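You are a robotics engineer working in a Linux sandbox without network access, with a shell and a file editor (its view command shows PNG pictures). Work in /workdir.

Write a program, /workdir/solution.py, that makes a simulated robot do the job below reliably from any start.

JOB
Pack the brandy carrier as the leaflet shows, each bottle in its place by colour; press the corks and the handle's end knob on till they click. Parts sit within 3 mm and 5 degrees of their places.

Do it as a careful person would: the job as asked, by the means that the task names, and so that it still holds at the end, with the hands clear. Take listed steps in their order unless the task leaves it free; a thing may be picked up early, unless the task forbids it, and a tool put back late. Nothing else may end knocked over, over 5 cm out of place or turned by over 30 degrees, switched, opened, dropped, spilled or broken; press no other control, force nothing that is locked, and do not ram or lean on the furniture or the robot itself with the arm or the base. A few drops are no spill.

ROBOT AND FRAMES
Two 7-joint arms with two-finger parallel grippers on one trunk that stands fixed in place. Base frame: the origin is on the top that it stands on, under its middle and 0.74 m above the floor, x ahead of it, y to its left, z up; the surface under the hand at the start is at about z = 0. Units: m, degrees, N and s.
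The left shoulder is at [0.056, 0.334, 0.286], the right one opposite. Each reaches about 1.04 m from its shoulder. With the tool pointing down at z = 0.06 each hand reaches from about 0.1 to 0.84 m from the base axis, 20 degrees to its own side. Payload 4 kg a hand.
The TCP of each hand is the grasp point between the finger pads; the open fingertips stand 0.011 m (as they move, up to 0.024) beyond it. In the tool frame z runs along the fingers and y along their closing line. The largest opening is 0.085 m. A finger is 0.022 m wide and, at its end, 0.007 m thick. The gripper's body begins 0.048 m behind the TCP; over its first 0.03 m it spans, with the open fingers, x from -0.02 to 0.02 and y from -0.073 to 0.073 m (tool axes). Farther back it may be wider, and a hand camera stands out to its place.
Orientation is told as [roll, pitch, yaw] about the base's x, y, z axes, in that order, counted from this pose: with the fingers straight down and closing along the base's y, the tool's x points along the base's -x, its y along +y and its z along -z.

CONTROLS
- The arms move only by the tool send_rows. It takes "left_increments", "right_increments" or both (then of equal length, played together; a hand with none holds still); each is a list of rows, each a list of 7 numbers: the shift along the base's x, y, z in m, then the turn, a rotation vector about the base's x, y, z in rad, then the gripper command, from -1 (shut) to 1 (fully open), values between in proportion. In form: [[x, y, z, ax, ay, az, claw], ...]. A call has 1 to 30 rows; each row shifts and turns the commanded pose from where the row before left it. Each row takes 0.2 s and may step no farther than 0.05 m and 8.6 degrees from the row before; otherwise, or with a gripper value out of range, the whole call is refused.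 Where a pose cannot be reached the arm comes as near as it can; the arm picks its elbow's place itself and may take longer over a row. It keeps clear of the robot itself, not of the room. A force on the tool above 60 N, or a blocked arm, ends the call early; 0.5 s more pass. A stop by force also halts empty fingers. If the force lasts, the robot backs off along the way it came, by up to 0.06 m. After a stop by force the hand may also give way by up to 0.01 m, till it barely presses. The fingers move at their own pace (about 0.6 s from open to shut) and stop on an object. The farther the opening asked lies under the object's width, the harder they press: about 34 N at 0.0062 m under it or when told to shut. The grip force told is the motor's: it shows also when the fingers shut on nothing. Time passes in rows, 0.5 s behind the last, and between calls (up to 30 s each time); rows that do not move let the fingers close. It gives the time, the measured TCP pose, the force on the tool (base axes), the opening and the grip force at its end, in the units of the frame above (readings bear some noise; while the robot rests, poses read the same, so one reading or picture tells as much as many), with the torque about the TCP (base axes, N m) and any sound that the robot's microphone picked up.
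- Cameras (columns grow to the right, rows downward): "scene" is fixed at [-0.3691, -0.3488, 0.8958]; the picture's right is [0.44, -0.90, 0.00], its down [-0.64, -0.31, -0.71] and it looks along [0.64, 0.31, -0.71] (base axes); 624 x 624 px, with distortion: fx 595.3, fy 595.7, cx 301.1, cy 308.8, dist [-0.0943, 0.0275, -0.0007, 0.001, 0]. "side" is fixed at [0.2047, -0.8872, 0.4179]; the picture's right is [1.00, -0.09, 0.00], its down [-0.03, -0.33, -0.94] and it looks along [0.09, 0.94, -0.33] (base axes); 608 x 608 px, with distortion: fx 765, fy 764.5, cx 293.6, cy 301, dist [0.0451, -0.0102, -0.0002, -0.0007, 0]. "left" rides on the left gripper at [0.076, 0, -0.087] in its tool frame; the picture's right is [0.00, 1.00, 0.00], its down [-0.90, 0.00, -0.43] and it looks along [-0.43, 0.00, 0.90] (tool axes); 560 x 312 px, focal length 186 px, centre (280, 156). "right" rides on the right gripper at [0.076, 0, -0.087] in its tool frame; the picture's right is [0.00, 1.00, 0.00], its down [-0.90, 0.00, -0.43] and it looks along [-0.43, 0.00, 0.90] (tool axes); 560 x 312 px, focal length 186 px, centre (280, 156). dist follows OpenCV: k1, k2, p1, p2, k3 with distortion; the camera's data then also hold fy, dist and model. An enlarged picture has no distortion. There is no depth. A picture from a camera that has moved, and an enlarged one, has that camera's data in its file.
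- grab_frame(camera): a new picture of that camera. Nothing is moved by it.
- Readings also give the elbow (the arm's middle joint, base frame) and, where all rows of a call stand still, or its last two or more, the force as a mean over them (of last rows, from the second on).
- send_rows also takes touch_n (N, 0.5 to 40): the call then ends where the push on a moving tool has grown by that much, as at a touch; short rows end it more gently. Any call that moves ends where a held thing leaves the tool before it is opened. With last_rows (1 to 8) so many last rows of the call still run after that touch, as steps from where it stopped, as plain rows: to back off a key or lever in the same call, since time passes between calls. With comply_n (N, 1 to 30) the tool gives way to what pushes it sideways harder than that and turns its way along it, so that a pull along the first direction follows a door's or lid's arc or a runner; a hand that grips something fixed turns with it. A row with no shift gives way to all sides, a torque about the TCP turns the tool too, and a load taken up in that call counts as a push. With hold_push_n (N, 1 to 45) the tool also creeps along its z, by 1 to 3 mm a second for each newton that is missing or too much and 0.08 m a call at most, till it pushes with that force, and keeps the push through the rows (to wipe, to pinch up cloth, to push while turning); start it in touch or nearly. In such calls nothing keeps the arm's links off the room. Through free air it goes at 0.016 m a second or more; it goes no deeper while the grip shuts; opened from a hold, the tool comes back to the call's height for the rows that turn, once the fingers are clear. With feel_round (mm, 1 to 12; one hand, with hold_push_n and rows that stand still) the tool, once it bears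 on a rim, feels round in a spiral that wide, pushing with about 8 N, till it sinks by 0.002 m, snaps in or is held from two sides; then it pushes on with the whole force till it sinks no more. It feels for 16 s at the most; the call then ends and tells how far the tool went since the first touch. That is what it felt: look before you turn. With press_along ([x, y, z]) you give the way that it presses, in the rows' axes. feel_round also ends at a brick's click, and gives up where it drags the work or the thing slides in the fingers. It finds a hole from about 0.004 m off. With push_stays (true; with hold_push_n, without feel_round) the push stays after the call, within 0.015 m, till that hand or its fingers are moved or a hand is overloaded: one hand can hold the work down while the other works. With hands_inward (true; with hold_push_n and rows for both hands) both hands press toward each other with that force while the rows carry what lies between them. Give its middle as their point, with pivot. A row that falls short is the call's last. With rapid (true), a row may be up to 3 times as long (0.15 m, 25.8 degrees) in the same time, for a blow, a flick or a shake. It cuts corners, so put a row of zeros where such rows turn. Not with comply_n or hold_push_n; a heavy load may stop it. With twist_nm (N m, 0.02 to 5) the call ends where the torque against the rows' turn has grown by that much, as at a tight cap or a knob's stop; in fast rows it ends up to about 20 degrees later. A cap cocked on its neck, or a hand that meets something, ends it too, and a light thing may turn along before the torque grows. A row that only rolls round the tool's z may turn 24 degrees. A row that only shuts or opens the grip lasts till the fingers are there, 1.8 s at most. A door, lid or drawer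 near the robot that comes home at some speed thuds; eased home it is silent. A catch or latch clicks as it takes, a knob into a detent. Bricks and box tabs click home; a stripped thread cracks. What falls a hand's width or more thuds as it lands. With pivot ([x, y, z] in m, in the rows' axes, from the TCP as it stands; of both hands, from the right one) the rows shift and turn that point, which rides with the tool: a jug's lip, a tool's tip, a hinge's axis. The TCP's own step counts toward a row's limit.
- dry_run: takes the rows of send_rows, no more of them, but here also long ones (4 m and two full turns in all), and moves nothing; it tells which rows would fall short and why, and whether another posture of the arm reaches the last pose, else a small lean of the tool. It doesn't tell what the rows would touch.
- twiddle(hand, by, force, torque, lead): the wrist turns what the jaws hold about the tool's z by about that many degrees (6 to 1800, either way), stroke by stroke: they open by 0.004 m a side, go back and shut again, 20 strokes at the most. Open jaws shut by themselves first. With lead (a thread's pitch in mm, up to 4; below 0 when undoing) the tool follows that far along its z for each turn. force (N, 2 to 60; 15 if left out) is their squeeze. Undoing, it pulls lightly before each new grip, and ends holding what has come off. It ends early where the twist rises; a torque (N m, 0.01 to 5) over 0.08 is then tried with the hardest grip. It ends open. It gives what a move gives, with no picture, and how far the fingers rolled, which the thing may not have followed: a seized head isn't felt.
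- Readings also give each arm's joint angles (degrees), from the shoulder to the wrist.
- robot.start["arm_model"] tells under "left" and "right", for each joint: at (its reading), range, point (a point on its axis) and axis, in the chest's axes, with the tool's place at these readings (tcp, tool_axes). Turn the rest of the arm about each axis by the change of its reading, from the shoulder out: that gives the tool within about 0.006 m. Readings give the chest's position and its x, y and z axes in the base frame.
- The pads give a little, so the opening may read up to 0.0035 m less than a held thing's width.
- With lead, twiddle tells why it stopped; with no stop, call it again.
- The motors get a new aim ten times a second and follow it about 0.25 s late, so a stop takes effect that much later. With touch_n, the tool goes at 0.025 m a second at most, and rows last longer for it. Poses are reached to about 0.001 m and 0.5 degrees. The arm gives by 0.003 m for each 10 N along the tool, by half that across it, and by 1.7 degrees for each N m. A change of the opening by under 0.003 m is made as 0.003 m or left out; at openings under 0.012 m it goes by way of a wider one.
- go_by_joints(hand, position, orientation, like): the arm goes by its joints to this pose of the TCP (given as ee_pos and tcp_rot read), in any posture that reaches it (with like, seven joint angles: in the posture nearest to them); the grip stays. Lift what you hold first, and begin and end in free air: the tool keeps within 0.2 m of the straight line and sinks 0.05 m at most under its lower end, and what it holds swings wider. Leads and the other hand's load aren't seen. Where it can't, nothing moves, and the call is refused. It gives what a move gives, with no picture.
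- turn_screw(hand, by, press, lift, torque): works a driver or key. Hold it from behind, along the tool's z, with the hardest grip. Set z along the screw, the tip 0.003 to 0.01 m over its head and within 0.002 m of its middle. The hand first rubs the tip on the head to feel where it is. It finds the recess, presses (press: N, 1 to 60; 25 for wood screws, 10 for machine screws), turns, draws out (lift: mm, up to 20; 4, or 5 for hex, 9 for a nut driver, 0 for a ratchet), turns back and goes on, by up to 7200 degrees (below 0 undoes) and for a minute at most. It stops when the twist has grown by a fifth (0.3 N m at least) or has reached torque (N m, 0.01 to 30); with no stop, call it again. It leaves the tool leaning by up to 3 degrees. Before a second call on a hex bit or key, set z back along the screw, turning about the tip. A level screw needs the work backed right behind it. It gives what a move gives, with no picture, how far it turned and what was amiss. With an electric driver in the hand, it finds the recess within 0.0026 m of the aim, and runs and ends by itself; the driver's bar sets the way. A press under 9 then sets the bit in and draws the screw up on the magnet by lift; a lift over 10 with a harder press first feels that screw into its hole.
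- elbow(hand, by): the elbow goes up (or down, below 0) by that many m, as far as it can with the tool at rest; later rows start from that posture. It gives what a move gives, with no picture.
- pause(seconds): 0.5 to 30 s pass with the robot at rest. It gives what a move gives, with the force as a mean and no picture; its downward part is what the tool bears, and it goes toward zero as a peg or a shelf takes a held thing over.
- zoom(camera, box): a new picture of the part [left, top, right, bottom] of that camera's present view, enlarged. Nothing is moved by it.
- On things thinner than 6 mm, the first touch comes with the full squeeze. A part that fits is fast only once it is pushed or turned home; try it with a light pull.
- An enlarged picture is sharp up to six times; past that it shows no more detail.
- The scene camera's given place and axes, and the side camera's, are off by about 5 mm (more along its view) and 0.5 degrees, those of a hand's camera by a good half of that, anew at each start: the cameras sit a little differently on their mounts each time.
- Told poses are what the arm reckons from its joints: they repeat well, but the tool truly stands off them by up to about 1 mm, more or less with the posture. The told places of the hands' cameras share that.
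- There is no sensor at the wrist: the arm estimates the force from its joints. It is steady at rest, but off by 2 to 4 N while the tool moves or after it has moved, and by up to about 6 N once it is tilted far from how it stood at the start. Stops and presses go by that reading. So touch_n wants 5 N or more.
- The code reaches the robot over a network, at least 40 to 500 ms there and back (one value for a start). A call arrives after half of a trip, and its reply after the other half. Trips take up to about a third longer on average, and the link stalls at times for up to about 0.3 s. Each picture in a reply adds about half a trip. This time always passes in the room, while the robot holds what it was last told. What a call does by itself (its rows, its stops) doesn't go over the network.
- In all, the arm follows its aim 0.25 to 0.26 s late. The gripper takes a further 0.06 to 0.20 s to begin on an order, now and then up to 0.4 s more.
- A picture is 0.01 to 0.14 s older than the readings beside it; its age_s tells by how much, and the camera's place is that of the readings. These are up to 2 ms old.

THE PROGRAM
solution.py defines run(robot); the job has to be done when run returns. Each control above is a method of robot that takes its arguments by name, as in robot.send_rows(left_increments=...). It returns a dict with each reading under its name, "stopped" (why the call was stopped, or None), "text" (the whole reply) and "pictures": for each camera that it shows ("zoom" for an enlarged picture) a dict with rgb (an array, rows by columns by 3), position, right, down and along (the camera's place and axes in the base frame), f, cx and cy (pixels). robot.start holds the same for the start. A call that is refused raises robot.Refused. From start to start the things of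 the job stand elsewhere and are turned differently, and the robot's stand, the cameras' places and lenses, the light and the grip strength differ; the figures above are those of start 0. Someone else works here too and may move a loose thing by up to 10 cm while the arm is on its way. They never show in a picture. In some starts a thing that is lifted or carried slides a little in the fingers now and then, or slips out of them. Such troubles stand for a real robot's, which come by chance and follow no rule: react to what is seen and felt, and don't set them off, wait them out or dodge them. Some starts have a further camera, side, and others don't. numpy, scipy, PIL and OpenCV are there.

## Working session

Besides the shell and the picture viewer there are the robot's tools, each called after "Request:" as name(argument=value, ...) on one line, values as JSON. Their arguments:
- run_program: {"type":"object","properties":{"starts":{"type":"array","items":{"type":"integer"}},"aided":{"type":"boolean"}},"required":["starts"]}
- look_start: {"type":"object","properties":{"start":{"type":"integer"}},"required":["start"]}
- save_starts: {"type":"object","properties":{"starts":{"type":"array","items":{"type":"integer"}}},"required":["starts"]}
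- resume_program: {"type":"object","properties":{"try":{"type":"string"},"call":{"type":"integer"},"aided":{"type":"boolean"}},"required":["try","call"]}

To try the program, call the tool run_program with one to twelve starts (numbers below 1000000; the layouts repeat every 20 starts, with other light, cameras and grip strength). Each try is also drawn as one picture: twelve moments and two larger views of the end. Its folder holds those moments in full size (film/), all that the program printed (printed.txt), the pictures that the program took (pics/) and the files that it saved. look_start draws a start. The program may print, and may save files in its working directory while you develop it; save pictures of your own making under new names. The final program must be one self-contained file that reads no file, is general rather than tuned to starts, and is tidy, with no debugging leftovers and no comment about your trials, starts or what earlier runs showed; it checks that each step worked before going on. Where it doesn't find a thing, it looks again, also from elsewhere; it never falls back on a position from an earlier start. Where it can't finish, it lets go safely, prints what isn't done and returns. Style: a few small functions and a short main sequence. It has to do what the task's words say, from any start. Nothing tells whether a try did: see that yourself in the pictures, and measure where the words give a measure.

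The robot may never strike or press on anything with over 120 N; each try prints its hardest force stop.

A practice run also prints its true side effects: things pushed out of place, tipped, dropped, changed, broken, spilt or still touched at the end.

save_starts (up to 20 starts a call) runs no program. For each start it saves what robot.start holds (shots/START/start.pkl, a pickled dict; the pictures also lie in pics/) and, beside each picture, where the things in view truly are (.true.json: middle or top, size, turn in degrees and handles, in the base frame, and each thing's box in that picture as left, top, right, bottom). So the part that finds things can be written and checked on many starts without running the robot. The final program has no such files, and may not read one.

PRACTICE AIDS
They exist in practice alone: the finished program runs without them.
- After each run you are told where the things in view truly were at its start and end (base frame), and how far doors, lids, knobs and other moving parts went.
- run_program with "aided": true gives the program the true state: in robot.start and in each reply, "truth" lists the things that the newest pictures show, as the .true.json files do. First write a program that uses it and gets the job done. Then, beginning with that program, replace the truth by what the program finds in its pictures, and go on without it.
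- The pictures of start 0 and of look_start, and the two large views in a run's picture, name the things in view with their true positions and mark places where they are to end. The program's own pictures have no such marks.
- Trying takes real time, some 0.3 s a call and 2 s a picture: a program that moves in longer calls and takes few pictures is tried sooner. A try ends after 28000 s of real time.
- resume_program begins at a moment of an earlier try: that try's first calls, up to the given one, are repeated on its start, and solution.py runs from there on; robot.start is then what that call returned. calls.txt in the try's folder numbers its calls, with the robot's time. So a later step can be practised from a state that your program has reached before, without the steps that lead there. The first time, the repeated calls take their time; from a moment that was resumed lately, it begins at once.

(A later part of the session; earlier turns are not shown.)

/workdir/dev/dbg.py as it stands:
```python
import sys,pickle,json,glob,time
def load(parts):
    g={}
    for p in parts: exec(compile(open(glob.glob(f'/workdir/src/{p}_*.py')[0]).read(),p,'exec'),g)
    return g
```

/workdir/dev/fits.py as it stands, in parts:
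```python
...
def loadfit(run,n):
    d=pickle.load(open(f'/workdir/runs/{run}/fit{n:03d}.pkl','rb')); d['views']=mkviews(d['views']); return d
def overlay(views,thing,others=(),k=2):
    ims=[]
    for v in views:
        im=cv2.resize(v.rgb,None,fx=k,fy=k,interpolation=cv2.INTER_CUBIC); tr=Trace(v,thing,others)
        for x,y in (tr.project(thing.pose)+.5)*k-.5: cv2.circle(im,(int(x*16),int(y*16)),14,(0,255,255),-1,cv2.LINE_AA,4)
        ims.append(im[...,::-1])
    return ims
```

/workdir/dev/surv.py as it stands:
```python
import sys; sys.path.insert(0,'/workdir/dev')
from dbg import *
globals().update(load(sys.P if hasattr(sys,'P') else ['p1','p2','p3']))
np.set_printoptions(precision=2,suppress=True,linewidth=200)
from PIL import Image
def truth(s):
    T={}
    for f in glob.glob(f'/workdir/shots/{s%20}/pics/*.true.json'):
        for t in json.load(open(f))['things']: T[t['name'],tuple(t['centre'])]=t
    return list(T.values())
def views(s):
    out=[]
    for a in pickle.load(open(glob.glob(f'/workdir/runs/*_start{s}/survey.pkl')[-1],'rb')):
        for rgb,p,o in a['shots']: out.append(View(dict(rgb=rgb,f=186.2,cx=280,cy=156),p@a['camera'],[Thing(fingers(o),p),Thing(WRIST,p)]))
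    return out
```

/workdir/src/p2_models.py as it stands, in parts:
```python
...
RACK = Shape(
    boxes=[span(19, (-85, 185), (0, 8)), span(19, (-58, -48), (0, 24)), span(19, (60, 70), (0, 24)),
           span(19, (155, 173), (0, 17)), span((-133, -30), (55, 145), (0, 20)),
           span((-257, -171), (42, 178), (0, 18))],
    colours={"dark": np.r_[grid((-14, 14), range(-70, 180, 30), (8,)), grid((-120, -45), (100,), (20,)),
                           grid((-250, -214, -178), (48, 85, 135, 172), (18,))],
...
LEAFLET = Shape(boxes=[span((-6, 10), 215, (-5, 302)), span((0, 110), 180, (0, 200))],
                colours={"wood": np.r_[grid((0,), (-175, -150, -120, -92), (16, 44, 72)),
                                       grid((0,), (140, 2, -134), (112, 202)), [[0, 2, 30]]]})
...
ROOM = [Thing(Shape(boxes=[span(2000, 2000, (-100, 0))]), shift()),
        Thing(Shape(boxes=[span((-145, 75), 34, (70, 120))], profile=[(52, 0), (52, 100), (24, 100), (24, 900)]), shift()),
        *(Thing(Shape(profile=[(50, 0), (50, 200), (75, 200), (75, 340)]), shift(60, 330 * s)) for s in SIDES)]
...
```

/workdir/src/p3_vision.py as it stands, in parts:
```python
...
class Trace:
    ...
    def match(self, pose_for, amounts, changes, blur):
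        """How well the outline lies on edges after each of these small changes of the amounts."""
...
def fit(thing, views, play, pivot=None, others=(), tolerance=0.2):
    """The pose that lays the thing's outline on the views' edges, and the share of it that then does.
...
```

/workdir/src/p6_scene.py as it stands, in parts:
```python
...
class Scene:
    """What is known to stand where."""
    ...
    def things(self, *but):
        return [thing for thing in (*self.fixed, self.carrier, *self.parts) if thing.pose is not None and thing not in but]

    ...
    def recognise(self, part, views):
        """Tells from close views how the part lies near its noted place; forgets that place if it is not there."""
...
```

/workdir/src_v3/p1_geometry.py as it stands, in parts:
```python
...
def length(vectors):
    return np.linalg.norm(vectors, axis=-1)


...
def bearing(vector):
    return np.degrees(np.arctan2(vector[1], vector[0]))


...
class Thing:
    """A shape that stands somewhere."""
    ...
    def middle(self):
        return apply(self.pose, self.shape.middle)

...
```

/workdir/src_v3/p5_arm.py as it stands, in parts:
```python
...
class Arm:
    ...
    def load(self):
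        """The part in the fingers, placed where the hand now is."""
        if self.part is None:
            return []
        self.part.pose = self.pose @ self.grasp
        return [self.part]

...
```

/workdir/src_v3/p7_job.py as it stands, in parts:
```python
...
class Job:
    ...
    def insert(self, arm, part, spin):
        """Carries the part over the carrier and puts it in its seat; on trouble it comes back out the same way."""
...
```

```bash
cd /workdir && ls dev && cat dev/outc.py dev/stock_end.py dev/fits.py dev/drops.py dev/sub.py
```

```text
cal2.py
cal3.py
cal4.py
dbg.py
dims.py
dims2.py
dims3.py
dims4.py
dims5.py
drops.py
fits.py
geom.py
hooks.py
layout.py
outc.py
plan_dbg.py
plan_test.py
probe.py
rand_test.py
seg.sh
smoke.py
stats.py
stock_end.py
stock_test.py
sub.py
surv.py
import re,glob,sys,ast
rows=[]
for f in sorted(glob.glob(f'/workdir/runs/{sys.argv[1]}_*/log.txt')):
    run=f.split('/')[-2][-3:]; cur=None
    for l in open(f):
        if l.startswith('DROPPED'):
            m=re.match(r"DROPPED (.*) at \[(.*?)\].*from \[(.*?)\]",l); cur=dict(run=run,name=m[1],at=[round(float(x)) for x in m[2].split()],frm=[round(float(x)) for x in m[3].split()],truth=[],res='',rec=''); rows.append(cur)
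        elif l.startswith('TRUTH') and cur: cur['truth']=ast.literal_eval(l[l.index('['):])
        elif 'recognise' in l and cur and not cur['rec']: cur['rec']=re.search(r"fit(\d+).*?\[\((.*?\])\)",l).group(1,2)
for kind in sys.argv[2:]:
    print('==',kind)
    for r in rows:
        if r['name'].split()[-1]==kind:
            t=r['truth'][:1]
            print(r['run'],r['at'],'|',*[f"{[round(1000*c) for c in x['centre']]} t{x['tilt']} y{x['yaw']:.0f}" for x in t],'|',*r['rec'])
import sys,re,ast; sys.path.insert(0,'/workdir/dev')
from fits import *
def scene_from(d):
    sc=Scene(); sc.fixed=[*ROOM,Thing(RACK,d['fixed'][0]),Thing(LEAFLET,d['fixed'][1])]
    for p,(n,pose,packed) in zip([sc.carrier]+sc.parts,d['parts']): p.pose,p.packed=pose,packed
    return sc
if __name__=='__main__':
  for run in sys.argv[1:]:
    d=pickle.load(open(sorted(glob.glob(f'/workdir/runs/{run}/survey*.pkl'))[-1],'rb')); vs=mkviews(d['views']); sc=scene_from(d); t=time.time(); sc.take_stock(vs)
    print(run,f'{time.time()-t:.0f}s',' '.join(f"{p.name.split()[0][:3] if p.shape is BOTTLE else p.name[-4:]}:"+('None' if p.pose is None else ','.join(f'{x:.0f}' for x in p.middle())+f't{np.degrees(np.arccos(p.pose[2,2])):.0f}') for p in sc.parts if not p.packed))
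import sys; sys.P=getattr(sys,'P',['p1','p2','p3','p4','p5','p6','p7'])
sys.path.insert(0,'/workdir/dev')
from surv import *
def mkviews(vs):
    out=[]
    for png,pose,f,c,hand in vs:
        h=[]
        for y0,hp in hand:
            h=[Thing(fingers(2*(-y0-7)),hp),Thing(WRIST,hp)]
        out.append(View(dict(rgb=cv2.imdecode(png,1),f=f,cx=c[0]+.5,cy=c[1]+.5),pose,h))
    return out
def loadfit(run,n):
    d=pickle.load(open(f'/workdir/runs/{run}/fit{n:03d}.pkl','rb')); d['views']=mkviews(d['views']); return d
def overlay(views,thing,others=(),k=2):
    ims=[]
    for v in views:
        im=cv2.resize(v.rgb,None,fx=k,fy=k,interpolation=cv2.INTER_CUBIC); tr=Trace(v,thing,others)
        for x,y in (tr.project(thing.pose)+.5)*k-.5: cv2.circle(im,(int(x*16),int(y*16)),14,(0,255,255),-1,cv2.LINE_AA,4)
        ims.append(im[...,::-1])
    return ims


# ================================================================ induced drops (dev only)
import random as _random
_R = _random.Random(_os.urandom(8))
_TN = dict(red="cherry", black="walnut", blue="fig", purple="plum", yellow="quince", green="sage")
def _truth(job, part):
    key = _TN[part.name.split()[0]] if part.shape is BOTTLE else part.name.split()[-1]
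    found = {}
    for cam in ("scene", "side", "left", "right"):
        try: r = job.robot.grab_frame(camera=cam)
        except Exception: continue
        t = r.get("truth") or []
        for x in (t["things"] if isinstance(t, dict) else t):
            if key in x["name"]: found[tuple(x["centre"])] = x
        if found and part.shape in (BOTTLE, ROD): break
    others = [o.middle() for o in job.scene.parts if o is not part and o.shape is part.shape and o.pose is not None]
    return [x for c, x in found.items() if all(length(1000 * np.array(c) - o) > 12 for o in others)]
def _drop(job, arm, part, spin):
    tool = part.goal() @ part.kind.above @ spin @ inverse(arm.grasp)
    k, send = _R.choice([2, 2, 3, 3, 4, 6, 8, 9, 10, 11, 12, 14, 16]), job.robot.send_rows
    class Shim:
        def send_rows(self, **o):
            rows = o[arm.side + "_increments"]; n = min(k, len(rows) - 2); rows = [list(r) for r in rows[:n + 2]]
            for r in rows[n:]: r[6] = min((arm.opening + 6) / 42.5 - 1, 1)
            reply = dict(send(**{arm.side + "_increments": rows})); reply["stopped"] = f"stopped in row {n} (x): INDUCED drop"
            return reply
    arm.robot = Shim()
    try: job.travel(arm, tool)
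    finally: arm.robot = job.robot
_DROPS = set()
_insert = Job.insert
def _ins(self, arm, part, spin):
    if part.name in _DROPS:
        _DROPS.discard(part.name)
        try: _drop(self, arm, part, spin)
        except Trouble:
            arm.follow([arm.pose] * 5)
            _log("DROPPED", part.name, "at", _p(arm.pose), "from", part.home[:3, 3].round())
            self.where = _truth(self, part) if part.shape is not KNOB else []
            _log("TRUTH", part.name, [{k: v for k, v in x.items() if k in ("centre", "tilt", "yaw", "foot_top_z")} for x in self.where])
            raise
    return _insert(self, arm, part, spin)
Job.insert = _ins
def sub(p,*pairs):
    s=open(p).read()
    for old,new in pairs:
        if isinstance(old,tuple):
            a=s.index(old[0]); b=s.index(old[1],a); s=s[:a]+new+s[b:]
        else:
            assert s.count(old)==1,(p,old,s.count(old)); s=s.replace(old,new)
    open(p,'w').write(s)
```

```bash
cd /workdir && cat dev/smoke.py dev/stats.py; python3 dev/outc.py 015 card rod knob bottle cork | cut -c1-150
```

```text
"""Runs the BUILT solution.py on a kinematic mock (vision stubbed) to catch code errors. smoke.py LAYOUT [drop-at-nth-grip ...]"""
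import sys,os,pickle,time; sys.path.insert(0,'/workdir/dev')
import numpy as np, layout as L
from scipy.spatial.transform import Rotation as Ro
os.makedirs('/workdir/tmp/smoke',exist_ok=True); os.chdir('/workdir/tmp/smoke'); os.system('rm -f *')
src=open('/workdir/solution.py').read(); head,_,hooks=src.partition('# ================================================================ dev hooks')
G={}; exec(compile(head,'solution','exec'),G)
s=int(sys.argv[1]); drops=set(map(int,sys.argv[2:])); true=L.job_from_truth(s,pickle.load(open('/workdir/tmp/leaf.pkl','rb'))[s]).scene
G['fit']=lambda thing,views,play,pivot=None,others=(),tolerance=.2:(thing.pose,.9)
def stock(self,views,but=None):
    if self.carrier.pose is None:
        self.fixed+=[G['Thing'](G['RACK'],true.fixed[4].pose),G['Thing'](G['LEAFLET'],true.fixed[5].pose)]; self.carrier.pose=true.carrier.pose
    for p,t in zip(self.parts,true.parts):
        if p.pose is None: p.pose=t.pose
G['Scene'].take_stock=stock; G['Scene'].face_logo=lambda self,view:True
J=[]; ji=G['Job'].__init__
def jinit(self,r): ji(self,r); J.append(self)
G['Job'].__init__=jinit
tk=G['Job'].take
def take(self,arm,part,hold):
    R.width=hold.width; R.n+=1
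    try: tk(self,arm,part,hold)
    finally: R.width=0
    if R.n in drops: R.drop=True
G['Job'].take=take
exec(compile('\n'*head.count('\n')+hooks,'solution','exec'),G)
class Robot:
    class Refused(Exception): pass
    width=0; n=0; drop=False; t=0; calls=0
    def __init__(s):
        s.P={h:G['shift'](400,y,350)@G['pointing'](0) for h,y in (('left',300),('right',-100))}; s.W=dict(left=85,right=85); s.C=dict(left=1,right=1); s.start=s.reply()
    def reply(s,text='ok',stopped=None):
        s.calls+=1; r=dict(time=s.t,text=text,stopped=stopped)
        for h,p in s.P.items():
            post=J[0].arms[h=='right'].posture(p) if J else None
            r.update({h+'_ee_pos':p[:3,3]/1000,h+'_tcp_rot':Ro.from_matrix((p@G['turn'](y=180))[:3,:3]).as_euler('xyz',degrees=True),h+'_grip_width':s.W[h]/1000,h+'_force':[0,0,0],h+'_grip_force':0,h+'_elbow':post[0]/1000 if post else [0,0,0]})
        return r
    def send_rows(s,left_increments=None,right_increments=None,touch_n=None):
        for h,rows in (('left',left_increments),('right',right_increments)):
            if rows is None: continue
            assert 1<=len(rows)<=30; s.t+=.2*len(rows)+.7
            for r in rows:
                assert np.linalg.norm(r[:3])<=.05 and np.linalg.norm(r[3:6])<=.15 and -1<=r[6]<=1,r
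                p=s.P[h].copy(); p[:3,3]+=1000*np.array(r[:3]); p[:3,:3]=Ro.from_rotvec(r[3:6]).as_matrix()@p[:3,:3]; s.P[h]=p
                if r[6]!=s.C[h]: s.C[h]=r[6]; s.W[h]=max((r[6]+1)*42.5,s.width if r[6]==-1 else 0)
                if s.drop: s.drop=False; s.W[h]=0; return s.reply(stopped='stopped in row 1 (x): the held thing left the tool')
        return s.reply('heard: snap' if touch_n and touch_n>20 else 'ok')
    def go_by_joints(s,hand,position,orientation,like):
        p=G['shift'](*1000*np.array(position)); p[:3,:3]=Ro.from_euler('xyz',orientation,degrees=True).as_matrix(); s.P[hand]=p@G['turn'](y=180); return s.reply()
    def elbow(s,hand,by): return s.reply()
    def pic(s,h):
        c=s.P[h]@G['CAMERA']; return dict(rgb=np.zeros((312,560,3),np.uint8),position=c[:3,3]/1000,right=c[:3,0],down=c[:3,1],along=c[:3,2],f=186.2,cx=280,cy=156)
    def grab_frame(s,camera): return dict(pictures={camera:s.pic(camera if camera in s.P else "left")})
    def zoom(s,camera,box):
        assert 0<=box[0]<box[2]<=560 and 0<=box[1]<box[3]<=312,box
        return dict(pictures=dict(zoom=s.pic(camera)))
R=Robot(); t=time.time(); G['run'](R); print('smoke done: sim',round(R.t),'calls',R.calls,'real',round(time.time()-t))
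def run(robot):
    job = Job(robot); sc = job.scene
    for step in job.get_ready, job.find_front, job.set_up_carrier: job.persist(step, sc.carrier)
    corks = _R.random() < 0.5
    for part in sc.parts:
        try:
            if part.shape is CORK and not corks: continue
            if part.shape is BOTTLE and corks:
                job.pack(part); continue
            _DROPS.add(part.name); job.where = []
            job.pack(part)
        except (Trouble, robot.Refused) as e:
            try:
                job.let_go()
                if job.where: part.pose = shift(*1000 * np.array(job.where[0]["centre"]) - part.shape.middle)
                keep = part.pose
                if keep is not None: job.examine(part)
                _log("RESULT", part.name, None if part.pose is None else (part.middle().round(), round(np.degrees(np.arccos(part.pose[2, 2].clip(-1, 1))))), "fit", _N[0])
                if part.pose is None: part.pose = keep
            except (Trouble, robot.Refused) as e: _log("STATS TROUBLE", e)
    for part in sc.parts:
        if not part.packed: part.pose = None
    job.look_round()
== card
200 [344, -126, 180] | [320, -102, 20] t90 y0 | 11 0.28, 1, -43, [321.0, -112.0, -1.0]
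200 [344, -70, 211] | [320, -72, 43] t0 y0 | 13 0.97, 1, 91, [320.0, -73.0, 18.0]
201 [323, 64, 241] | [364, 52, 43] t90 y-105 | 11 0.26, 1, 27, [373.0, 55.0, 21.0]
201 [396, -124, 164] | [419, -125, 29] t0 y0 | 13 1.0, 2, 103, [419.0, -126.0, 5.0]
202 [443, -175, 180] | [421, -204, 14] t121 y0 | 13 0.4, 0, -56, [427.0, -211.0, -10.0]
202 [436, -109, 240] | [414, -83, 11] t112 y0 | 15 0.22, 3, 177, [421.0, -83.0, -21.0]
203 [392, 134, 240] | [454, 48, 10] t90 y155 | 11 0.09, 3, -17, [456.0, 40.0, -21.0]
203 [444, -25, 179] | [419, -25, 29] t0 y0 | 13 0.91, 3, 139, [420.0, -27.0, 5.0]
205 [346, -226, 181] | [368, -201, 20] t90 y0 | 11 0.26, 2, 9, [372.0, -199.0, -7.0]
205 [394, -170, 181] | | 13 0.37, 1, -178, [374.0, -165.0, -5.0]
206 [344, -225, 180] | [322, -202, 20] t90 y0 | 11 0.29, 2, -119, [324.0, -214.0, -5.0]
206 [344, -175, 180] | [319, -175, 29] t0 y0 | 13 0.9, 1, 103, [319.0, -176.0, 5.0]
209 [444, -125, 239] | [538, -168, 2] t90 y-179 | 11 0.25, 4, -176, [548.0, -169.0, -22.0]
209 [445, -276, 209] | [427, -243, 13] t118 y0 | 13 0.41, 2, 43, [433.0, -234.0, -14.0]
211 [442, -176, 210] | [421, -175, 29] t0 y0 | 11 0.93, 1, 134, [422.0, -176.0, 5.0]
211 [400, -2, 240] | [393, -19, 2] t90 y9 | 13 0.21, 2, 51, [403.0, -9.0, -25.0]
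213 [444, -325, 180] | [421, -324, 29] t5 y0 | 13 0.89, 0, 41, [421.0, -322.0, 4.0]
213 [428, -190, 241] | [433, -199, 2] t90 y16 | 15 0.23, 2, -49, [437.0, -211.0, -22.0]
214 [405, 34, 239] | [409, 26, 2] t90 y10 | 11 0.24, 2, 137, [403.0, 35.0, -20.0]
214 [444, -75, 180] | [420, -75, 29] t0 y0 | 13 0.94, 2, 106, [421.0, -76.0, 6.0]
217 [385, -85, 238] | [365, -85, 2] t90 y26 | 11 0.21, 1, -32, [375.0, -86.0, -27.0]
217 [399, -231, 238] | [420, -243, 43] t0 y-36 | 13 0.36, 2, 175, [425.0, -237.0, 22.0]
218 [443, -276, 180] | [418, -275, 29] t0 y0 | 11 0.89, 1, -1, [417.0, -275.0, 5.0]
218 [494, -83, 240] | [476, -79, 2] t90 y0 | 13 0.22, 2, 28, [475.0, -71.0, -34.0]
== rod
200 [497, -367, 211] | [487, -270, 9] t92 y9 | 99 0.87, 92, 92, [489.0, -361.0, 11.0]
201 [500, -340, 212] | [490, -255, 26] t92 y-166 | 27 0.39, 92, 102, [507.0, -351.0, 12.0]
202 [500, -341, 212] | [500, -259, 26] t90 y0 | 101 0.39, 92, 91, [496.0, -352.0, 12.0]
203 [500, -243, 210] | [516, -157, 20] t84 y-160 | 27 0.55, 92, 104, [534.0, -245.0, 12.0]
205 [451, -394, 177] | [467, -304, 20] t84 y16 | 99 0.47, 92, 107, [489.0, -392.0, 12.0]
206 [540, -409, 209] | [552, -322, 9] t92 y5 | 27 0.84, 92, 97, [563.0, -412.0, 12.0]
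209 [425, -378, 210] | [436, -307, 24] t90 y179 | 89 0.55, 92, 89, [429.0, -404.0, 12.0]
211 [342, -187, 210] | [350, -101, 9] t92 y-156 | 28 0.76, 92, 94, [358.0, -191.0, 12.0]
213 [407, -395, 209] | [426, -268, 39] t110 y58 | 28 0.38, 92, -142, [506.0, -221.0, 12.0]
214 [363, -164, 212] | [387, -113, 44] t67 y-63 | 27 0.36, 92, 85, [382.0, -201.0, 11.0]
217 [469, -404, 209] | [490, -358, 31] t90 y-179 | 27 0.4, 92, -90, [485.0, -275.0, 12.0]
218 [500, -445, 177] | [443, -337, 19] t84 y-53 | 27 0.45, 92, 63, [399.0, -416.0, 12.0]
== knob
200 [542, -30, 216] | | 101 0.59, 180, -1, [537.0, -75.0, 22.0]
201 [404, 41, 214] | | 29 0.46, 90, -85, [289.0, 139.0, 11.0]
202 [498, -84, 182] | | 103 0.32, 90, -66, [483.0, -71.0, 11.0]
203 [502, 16, 215] | | 29 0.29, 90, -14, [503.0, 29.0, 11.0]
205 [495, -26, 215] | | 101 0.75, 90, -91, [519.0, 88.0, 11.0]
206 [542, -30, 214] | | 29 0.37, 90, 176, [536.0, -74.0, 11.0]
209 [400, 35, 215] | | 91 0.86, 90, -125, [397.0, 3.0, 11.0]
211 [497, -82, 180] | | 30 0.43, 90, 93, [493.0, -93.0, 11.0]
213 [468, -139, 216] | | 30 0.38, 89, 91, [502.0, -245.0, 19.0]
214 [478, 20, 214] | | 29 0.46, 93, 91, [502.0, -43.0, 19.0]
217 [364, 30, 214] | | 29 0.71, 90, -115, [274.0, 83.0, 11.0]
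218 [510, -120, 216] | | 29 0.42, 90, 89, [491.0, -193.0, 12.0]
== bottle
201 [446, 203, 306] | [540, 207, 20] t90 y-85 | 15 0.87, 90, 5, [481.0, 202.0, 20.0]
201 [304, 60, 307] | [262, 83, 76] t94 y-16 | 17 0.25, 90, 89, [258.0, 37.0, 20.0]
201 [355, 180, 308] | [371, 267, 20] t90 y168 | 19 0.81, 90, 78, [359.0, 209.0, 20.0]
201 [483, 334, 308] | [476, 443, 20] t90 y-166 | 21 0.84, 90, 104, [490.0, 386.0, 19.0]
201 [372, 276, 308] | [324, 346, 20] t90 y14 | 23 0.73, 90, 104, [338.0, 289.0, 20.0]
201 [302, 278, 277] | [298, 274, 59] t0 y61 | 25 0.69, 0, 20, [298.0, 274.0, -1.0]
203 [412, 368, 308] | [476, 412, 20] t90 y-86 | 15 0.84, 90, 4, [418.0, 408.0, 19.0]
203 [390, 194, 306] | [479, 261, 20] t90 y88 | 17 0.8, 90, -2, [420.0, 262.0, 19.0]
203 [423, 263, 307] | [400, 292, 20] t90 y-11 | 19 0.81, 90, 79, [389.0, 233.0, 19.0]
203 [366, 437, 307] | [361, 444, 59] t0 y-92 | 21 0.73, 0, 0, [362.0, 444.0, -0.0]
203 [177, 422, 307] | [146, 298, 20] t90 y22 | 23 0.75, 90, -68, [124.0, 352.0, 19.0]
206 [528, 0, 307] | [463, 86, 20] t90 y-139 | 15 0.86, 90, 132, [503.0, 42.0, 19.0]
206 [563, -139, 306] | [711, -224, 20] t90 y-35 | 17 0.8, 90, 55, [678.0, -273.0, 20.0]
206 [413, 133, 308] | [397, 152, 59] t0 y-83 | 19 0.76, 0, 0, [397.0, 153.0, -1.0]
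206 [437, 264, 307] | [227, 334, 20] t90 y-169 | 21 0.88, 90, 101, [238.0, 276.0, 19.0]
206 [258, 206, 308] | [240, 153, 20] t90 y-166 | 23 0.79, 90, -76, [226.0, 211.0, 20.0]
206 [374, 59, 306] | [355, 78, 59] t0 y164 | 25 0.75, 0, 163, [355.0, 78.0, -1.0]
211 [384, 213, 307] | [385, 232, 59] t0 y-76 | 15 0.61, 0, -48, [381.0, 234.0, -2.0]
211 [431, 263, 245] | [430, 262, 59] t0 y-159 | 17 0.69, 1, -4, [426.0, 261.0, 0.0]
211 [256, 174, 308] | [332, 184, 20] t90 y-109 | 19 0.65, 90, -19, [273.0, 203.0, 19.0]
211 [467, 340, 245] | [470, 342, 59] t0 y107 | 21 0.73, 1, -7, [467.0, 342.0, -1.0]
211 [368, 432, 305] | [295, 483, 20] t90 y61 | 24 0.77, 90, 152, [345.0, 454.0, 21.0]
211 [320, 189, 306] | [341, 269, 20] t90 y166 | 26 0.86, 90, 76, [323.0, 211.0, 19.0]
213 [367, 107, 306] | [453, 60, 20] t90 y-118 | 17 0.89, 90, -28, [402.0, 88.0, 20.0]
213 [402, -100, 306] | [400, -69, 68] t31 y81 | 19 0.34, 90, 163, [442.0, -76.0, 20.0]
213 [352, -46, 306] | [345, -33, 117] t0 y-18 | 21 0.69, 0, 131, [345.0, -34.0, 57.0]
213 [219, 279, 295] | [211, 281, 59] t0 y-153 | 24 0.77, 0, -169, [211.0, 281.0, -0.0]
213 [178, -66, 308] | [196, 15, 20] t90 y168 | 26 0.87, 90, 78, [185.0, -43.0, 19.0]
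214 [419, 211, 306] | [416, 101, 20] t90 y-8 | 15 0.9, 90, -98, [426.0, 160.0, 20.0]
214 [389, 222, 305] | [390, 233, 59] t0 y165 | 17 0.71, 0, -109, [391.0, 234.0, -1.0]
214 [311, 360, 246] | [337, 446, 20] t90 y131 | 19 0.88, 90, 41, [293.0, 407.0, 20.0]
214 [228, 493, 277] | [307, 697, 20] t90 y-86 | 23 0.41, 90, 7, [248.0, 710.0, 20.0]
214 [246, 129, 307] | [236, 132, 59] t0 y20 | 25 0.68, 0, -176, [238.0, 132.0, -1.0]
217 [391, 252, 275] | [392, 253, 59] t0 y46 | 15 0.77, 0, 127, [391.0, 252.0, -1.0]
217 [302, 0, 305] | [369, 195, 20] t90 y12 | 17 0.84, 90, -78, [356.0, 251.0, 19.0]
217 [281, 137, 274] | [201, 195, 20] t90 y56 | 19 0.66, 90, 146, [250.0, 161.0, 19.0]
217 [317, 263, 306] | [313, 276, 59] t0 y-15 | 21 0.75, 0, 63, [313.0, 275.0, -1.0]
217 [147, 120, 306] | [139, 130, 59] t0 y-138 | 23 0.74, 0, 138, [138.0, 129.0, -2.0]
217 [274, -32, 306] | [302, -21, 67] t0 y25 | 25 0.72, 0, 105, [302.0, -22.0, 9.0]
218 [292, 101, 276] | [373, 75, 20] t90 y84 | 15 0.84, 90, -6, [315.0, 81.0, 19.0]
218 [356, 20, 246] | [358, 19, 59] t0 y18 | 17 0.62, 0, -115, [358.0, 18.0, 0.0]
218 [255, 215, 246] | [253, 218, 59] t0 y-75 | 19 0.78, 0, -160, [253.0, 217.0, -1.0]
218 [473, 290, 306] | [450, 132, 20] t90 y60 | 21 0.64, 90, -30, [399.0, 161.0, 19.0]
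218 [417, 210, 306] | [460, 183, 20] t90 y49 | 23 0.83, 90, -41, [416.0, 221.0, 20.0]
218 [160, 1, 276] | [159, 5, 59] t0 y150 | 25 0.76, 0, 0, [159.0, 4.0, -0.0]
== cork
200 [289, 81, 222] | [270, 69, 11] t65 y-11 | 87 0.77, 64, -77, [267.0, 82.0, 5.0]
200 [414, 46, 222] | [381, 111, 12] t90 y-156 | 89 0.78, 90, 114, [386.0, 99.0, 13.0]
200 [380, -368, 161] | [413, -328, 13] t180 y-155 | 91 0.94, 2, 2, [412.0, -328.0, -12.0]
200 [272, -29, 191] | [405, 33, 13] t180 y-111 | 93 0.7, 180, 0, [405.0, 34.0, 27.0]
200 [403, -161, 224] | [413, -328, 13] t180 y-155 | 95 0.95, 2, 3, [412.0, -328.0, -12.0]
200 [126, -137, 224] | [413, -328, 13] t180 y-155 | 97 0.92, 2, -2, [411.0, -328.0, -13.0]
202 [423, 38, 223] | [492, -57, 13] t93 y-165 | 89 0.57, 90, 104, [494.0, -71.0, 12.0]
202 [482, -12, 222] | [613, -71, 13] t180 y-80 | 91 0.92, 2, 54, [612.0, -71.0, -12.0]
202 [380, -132, 222] | [613, -71, 13] t180 y-80 | 93 0.68, 180, 1, [612.0, -71.0, 26.0]
202 [265, -121, 222] | [279, -141, 29] t65 y-66 | 95 0.45, 90, 110, [287.0, -160.0, 12.0]
202 [137, -212, 223] | [144, -279, 13] t180 y-42 | 97 0.8, 180, 1, [143.0, -279.0, 27.0]
205 [473, 60, 222] | [393, 115, 13] t180 y-171 | 87 0.88, 2, -25, [393.0, 116.0, -12.0]
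205 [426, 51, 222] | [393, 115, 13] t180 y-171 | 89 0.84, 2, -49, [393.0, 116.0, -12.0]
205 [458, -213, 222] | [419, -325, 11] t65 y95 | 91 0.8, 64, -69, [414.0, -313.0, 5.0]
205 [395, -4, 224] | [393, 115, 13] t180 y-171 | 93 0.66, 180, -1, [393.0, 116.0, 26.0]
205 [80, -148, 192] | [115, -165, 13] t180 y114 | 95 0.78, 180, -1, [115.0, -165.0, 27.0]
205 [190, -94, 223] | [423, 59, 11] t65 y145 | 97 0.77, 64, 37, [414.0, 51.0, 5.0]
209 [427, -243, 168] | [465, -206, 12] t90 y-4 | 77 0.61, 90, 86, [464.0, -220.0, 12.0]
209 [559, -326, 192] | [599, -264, 13] t180 y170 | 79 0.96, 1, -4, [599.0, -264.0, -12.0]
209 [454, -108, 222] | [599, -264, 13] t180 y170 | 81 0.96, 1, 11, [599.0, -264.0, -12.0]
209 [297, -185, 224] | [599, -264, 13] t180 y170 | 83 0.95, 1, 5, [599.0, -264.0, -12.0]
209 [313, -258, 222] | [599, -264, 13] t180 y170 | 85 0.95, 1, 11, [599.0, -264.0, -13.0]
209 [293, -130, 223] | [225, 8, 13] t180 y7 | 87 0.72, 180, 1, [225.0, 9.0, 26.0]
```

```bash
cd /workdir && cat dev/surv.py; cat > dev/rec_test.py <<'E'
"""rec_test.py KIND [runs...]: offline test of Scene.recognise on the close views of run 015"""
import sys,re,ast; sys.path.insert(0,'/workdir/dev')
from fits import *
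kind=sys.argv[1]; only=sys.argv[2:]
rows=[]
for f in sorted(glob.glob('/workdir/runs/015_*/log.txt')):
    run=f.split('/')[-2]; cur=None
    for l in open(f):
        if l.startswith('DROPPED'):
            m=re.match(r"DROPPED (.*) at",l); cur=dict(run=run,name=m[1],truth=[],n=None); rows.append(cur)
        elif l.startswith('TRUTH') and cur: cur['truth']=ast.literal_eval(l[l.index('['):])
        elif 'recognise' in l and cur and not cur['n']: cur['n']=int(re.search(r"fit(\d+)",l)[1])
ims=[]
for r in rows:
    if r['name'].split()[-1]!=kind or not r['n'] or (only and r['run'][-3:] not in only and f"{r['run'][-3:]}:{r['n']}" not in only): continue
    d=loadfit(r['run'],r['n']); s=pickle.load(open(sorted(glob.glob(f"/workdir/runs/{r['run']}/survey*.pkl"))[-1],'rb'))
    sc=Scene(); sc.fixed=[*ROOM,Thing(RACK,s['fixed'][0]),Thing(LEAFLET,s['fixed'][1])]
    o=dict(d['others'])
    for p in [sc.carrier]+sc.parts: p.pose=o.get(p.name)
    part=next(p for p in sc.parts if p.name==r['name']); part.pose=d['start']
    t=time.time(); sc.recognise(part,d['views']); t=time.time()-t
    tr=r['truth'][:1]; tc=1000*np.array(tr[0]['centre']) if tr else None
    txt=f"{r['run'][-3:]}:{r['n']} "+(f"{tc.round()} t{tr[0]['tilt']} y{tr[0]['yaw']:.0f}" if tr else '')+' | '
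    if part.pose is None: txt+='None'
    else: txt+=f"{part.middle().round()} t{np.degrees(np.arccos(part.pose[2,2].clip(-1,1))):.0f} b{bearing(part.pose[:,2]):.0f} x{bearing(part.pose[:,0]):.0f}"+(f" err {length(part.middle()-tc):.1f}" if tr else '')
    print(txt,getattr(sc,'dbg',''),f'{t:.0f}s',flush=True)
    im=overlay(d['views'],Thing(part.shape,part.pose),sc.things(part,ROOM[0]),1)[0].copy() if part.pose is not None else d['views'][0].rgb[...,::-1].copy()
    cv2.putText(im,f"{r['run'][-3:]}:{r['n']}",(5,25),0,.8,(0,0,255),2); ims.append(im)
while len(ims)%3: ims.append(ims[0]*0)
cv2.imwrite(f'/workdir/tmp/rec_{kind}.jpg',np.vstack([np.hstack(ims[i:i+3]) for i in range(0,len(ims),3)]))
E
export OMP_NUM_THREADS=1 OPENBLAS_NUM_THREADS=1; (timeout 550 python3 dev/rec_test.py cork 200 202 > tmp/a.txt 2>&1 &  timeout 550 python3 dev/rec_test.py card 200 201 202 > tmp/b.txt 2>&1; wait); cat tmp/a.txt tmp/b.txt
```

```text
import sys; sys.path.insert(0,'/workdir/dev')
from dbg import *
globals().update(load(sys.P if hasattr(sys,'P') else ['p1','p2','p3']))
np.set_printoptions(precision=2,suppress=True,linewidth=200)
from PIL import Image
def truth(s):
    T={}
    for f in glob.glob(f'/workdir/shots/{s%20}/pics/*.true.json'):
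        for t in json.load(open(f))['things']: T[t['name'],tuple(t['centre'])]=t
    return list(T.values())
def views(s):
    out=[]
    for a in pickle.load(open(glob.glob(f'/workdir/runs/*_start{s}/survey.pkl')[-1],'rb')):
        for rgb,p,o in a['shots']: out.append(View(dict(rgb=rgb,f=186.2,cx=280,cy=156),p@a['camera'],[Thing(fingers(o),p),Thing(WRIST,p)]))
    return out
200:87 [270.  69.  11.] t65 y-11 | [270.  71.  10.] t64 b-78 x-78 err 2.0  28s
200:89 [381. 111.  12.] t90 y-156 | [381. 111.  13.] t90 b114 x114 err 0.6  30s
200:91 [ 413. -328.   13.] t180 y-155 | [ 412. -328.   14.] t180 b-0 x180 err 1.6  23s
200:93 [405.  33.  13.] t180 y-111 | [405.  34.  14.] t180 b-0 x180 err 1.6  29s
200:95 [ 413. -328.   13.] t180 y-155 | [ 391. -275.    9.] t64 b-75 x-75 err 57.7  19s
200:97 [ 413. -328.   13.] t180 y-155 | [ 390. -274.    8.] t70 b-78 x-100 err 58.6  19s
202:89 [492. -57.  13.] t93 y-165 | [491. -59.  12.] t90 b104 x104 err 2.1  31s
202:91 [613. -71.  13.] t180 y-80 | [612. -71.  14.] t180 b-1 x179 err 1.3  30s
202:93 [613. -71.  13.] t180 y-80 | [612. -71.  14.] t180 b0 x-180 err 1.0  29s
202:95 [ 279. -141.   29.] t65 y-66 | None  23s
202:97 [ 144. -279.   13.] t180 y-42 | [ 143. -279.   14.] t180 b0 x-180 err 1.5  32s
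200:11 [ 320. -102.   20.] t90 y0 | [ 308. -104.    2.] t90 b-148 x-58 err 21.7  33s
200:13 [320. -72.  43.] t0 y0 | [ 304. -106.    2.] t90 b-6 x84 err 56.1  32s
201:11 [364.  52.  43.] t90 y-105 | [293. 110.   1.] t90 b-27 x63 err 100.5  35s
201:13 [ 419. -125.   29.] t0 y0 | [284.  -4.  25.] t2 b-3 x1 err 181.2  31s
202:13 [ 421. -204.   14.] t121 y0 | [ 419. -201.    2.] t90 b-90 x0 err 12.0  37s
202:15 [414. -83.  11.] t112 y0 | [278.   8.   2.] t90 b-90 x0 err 163.7  34s
```

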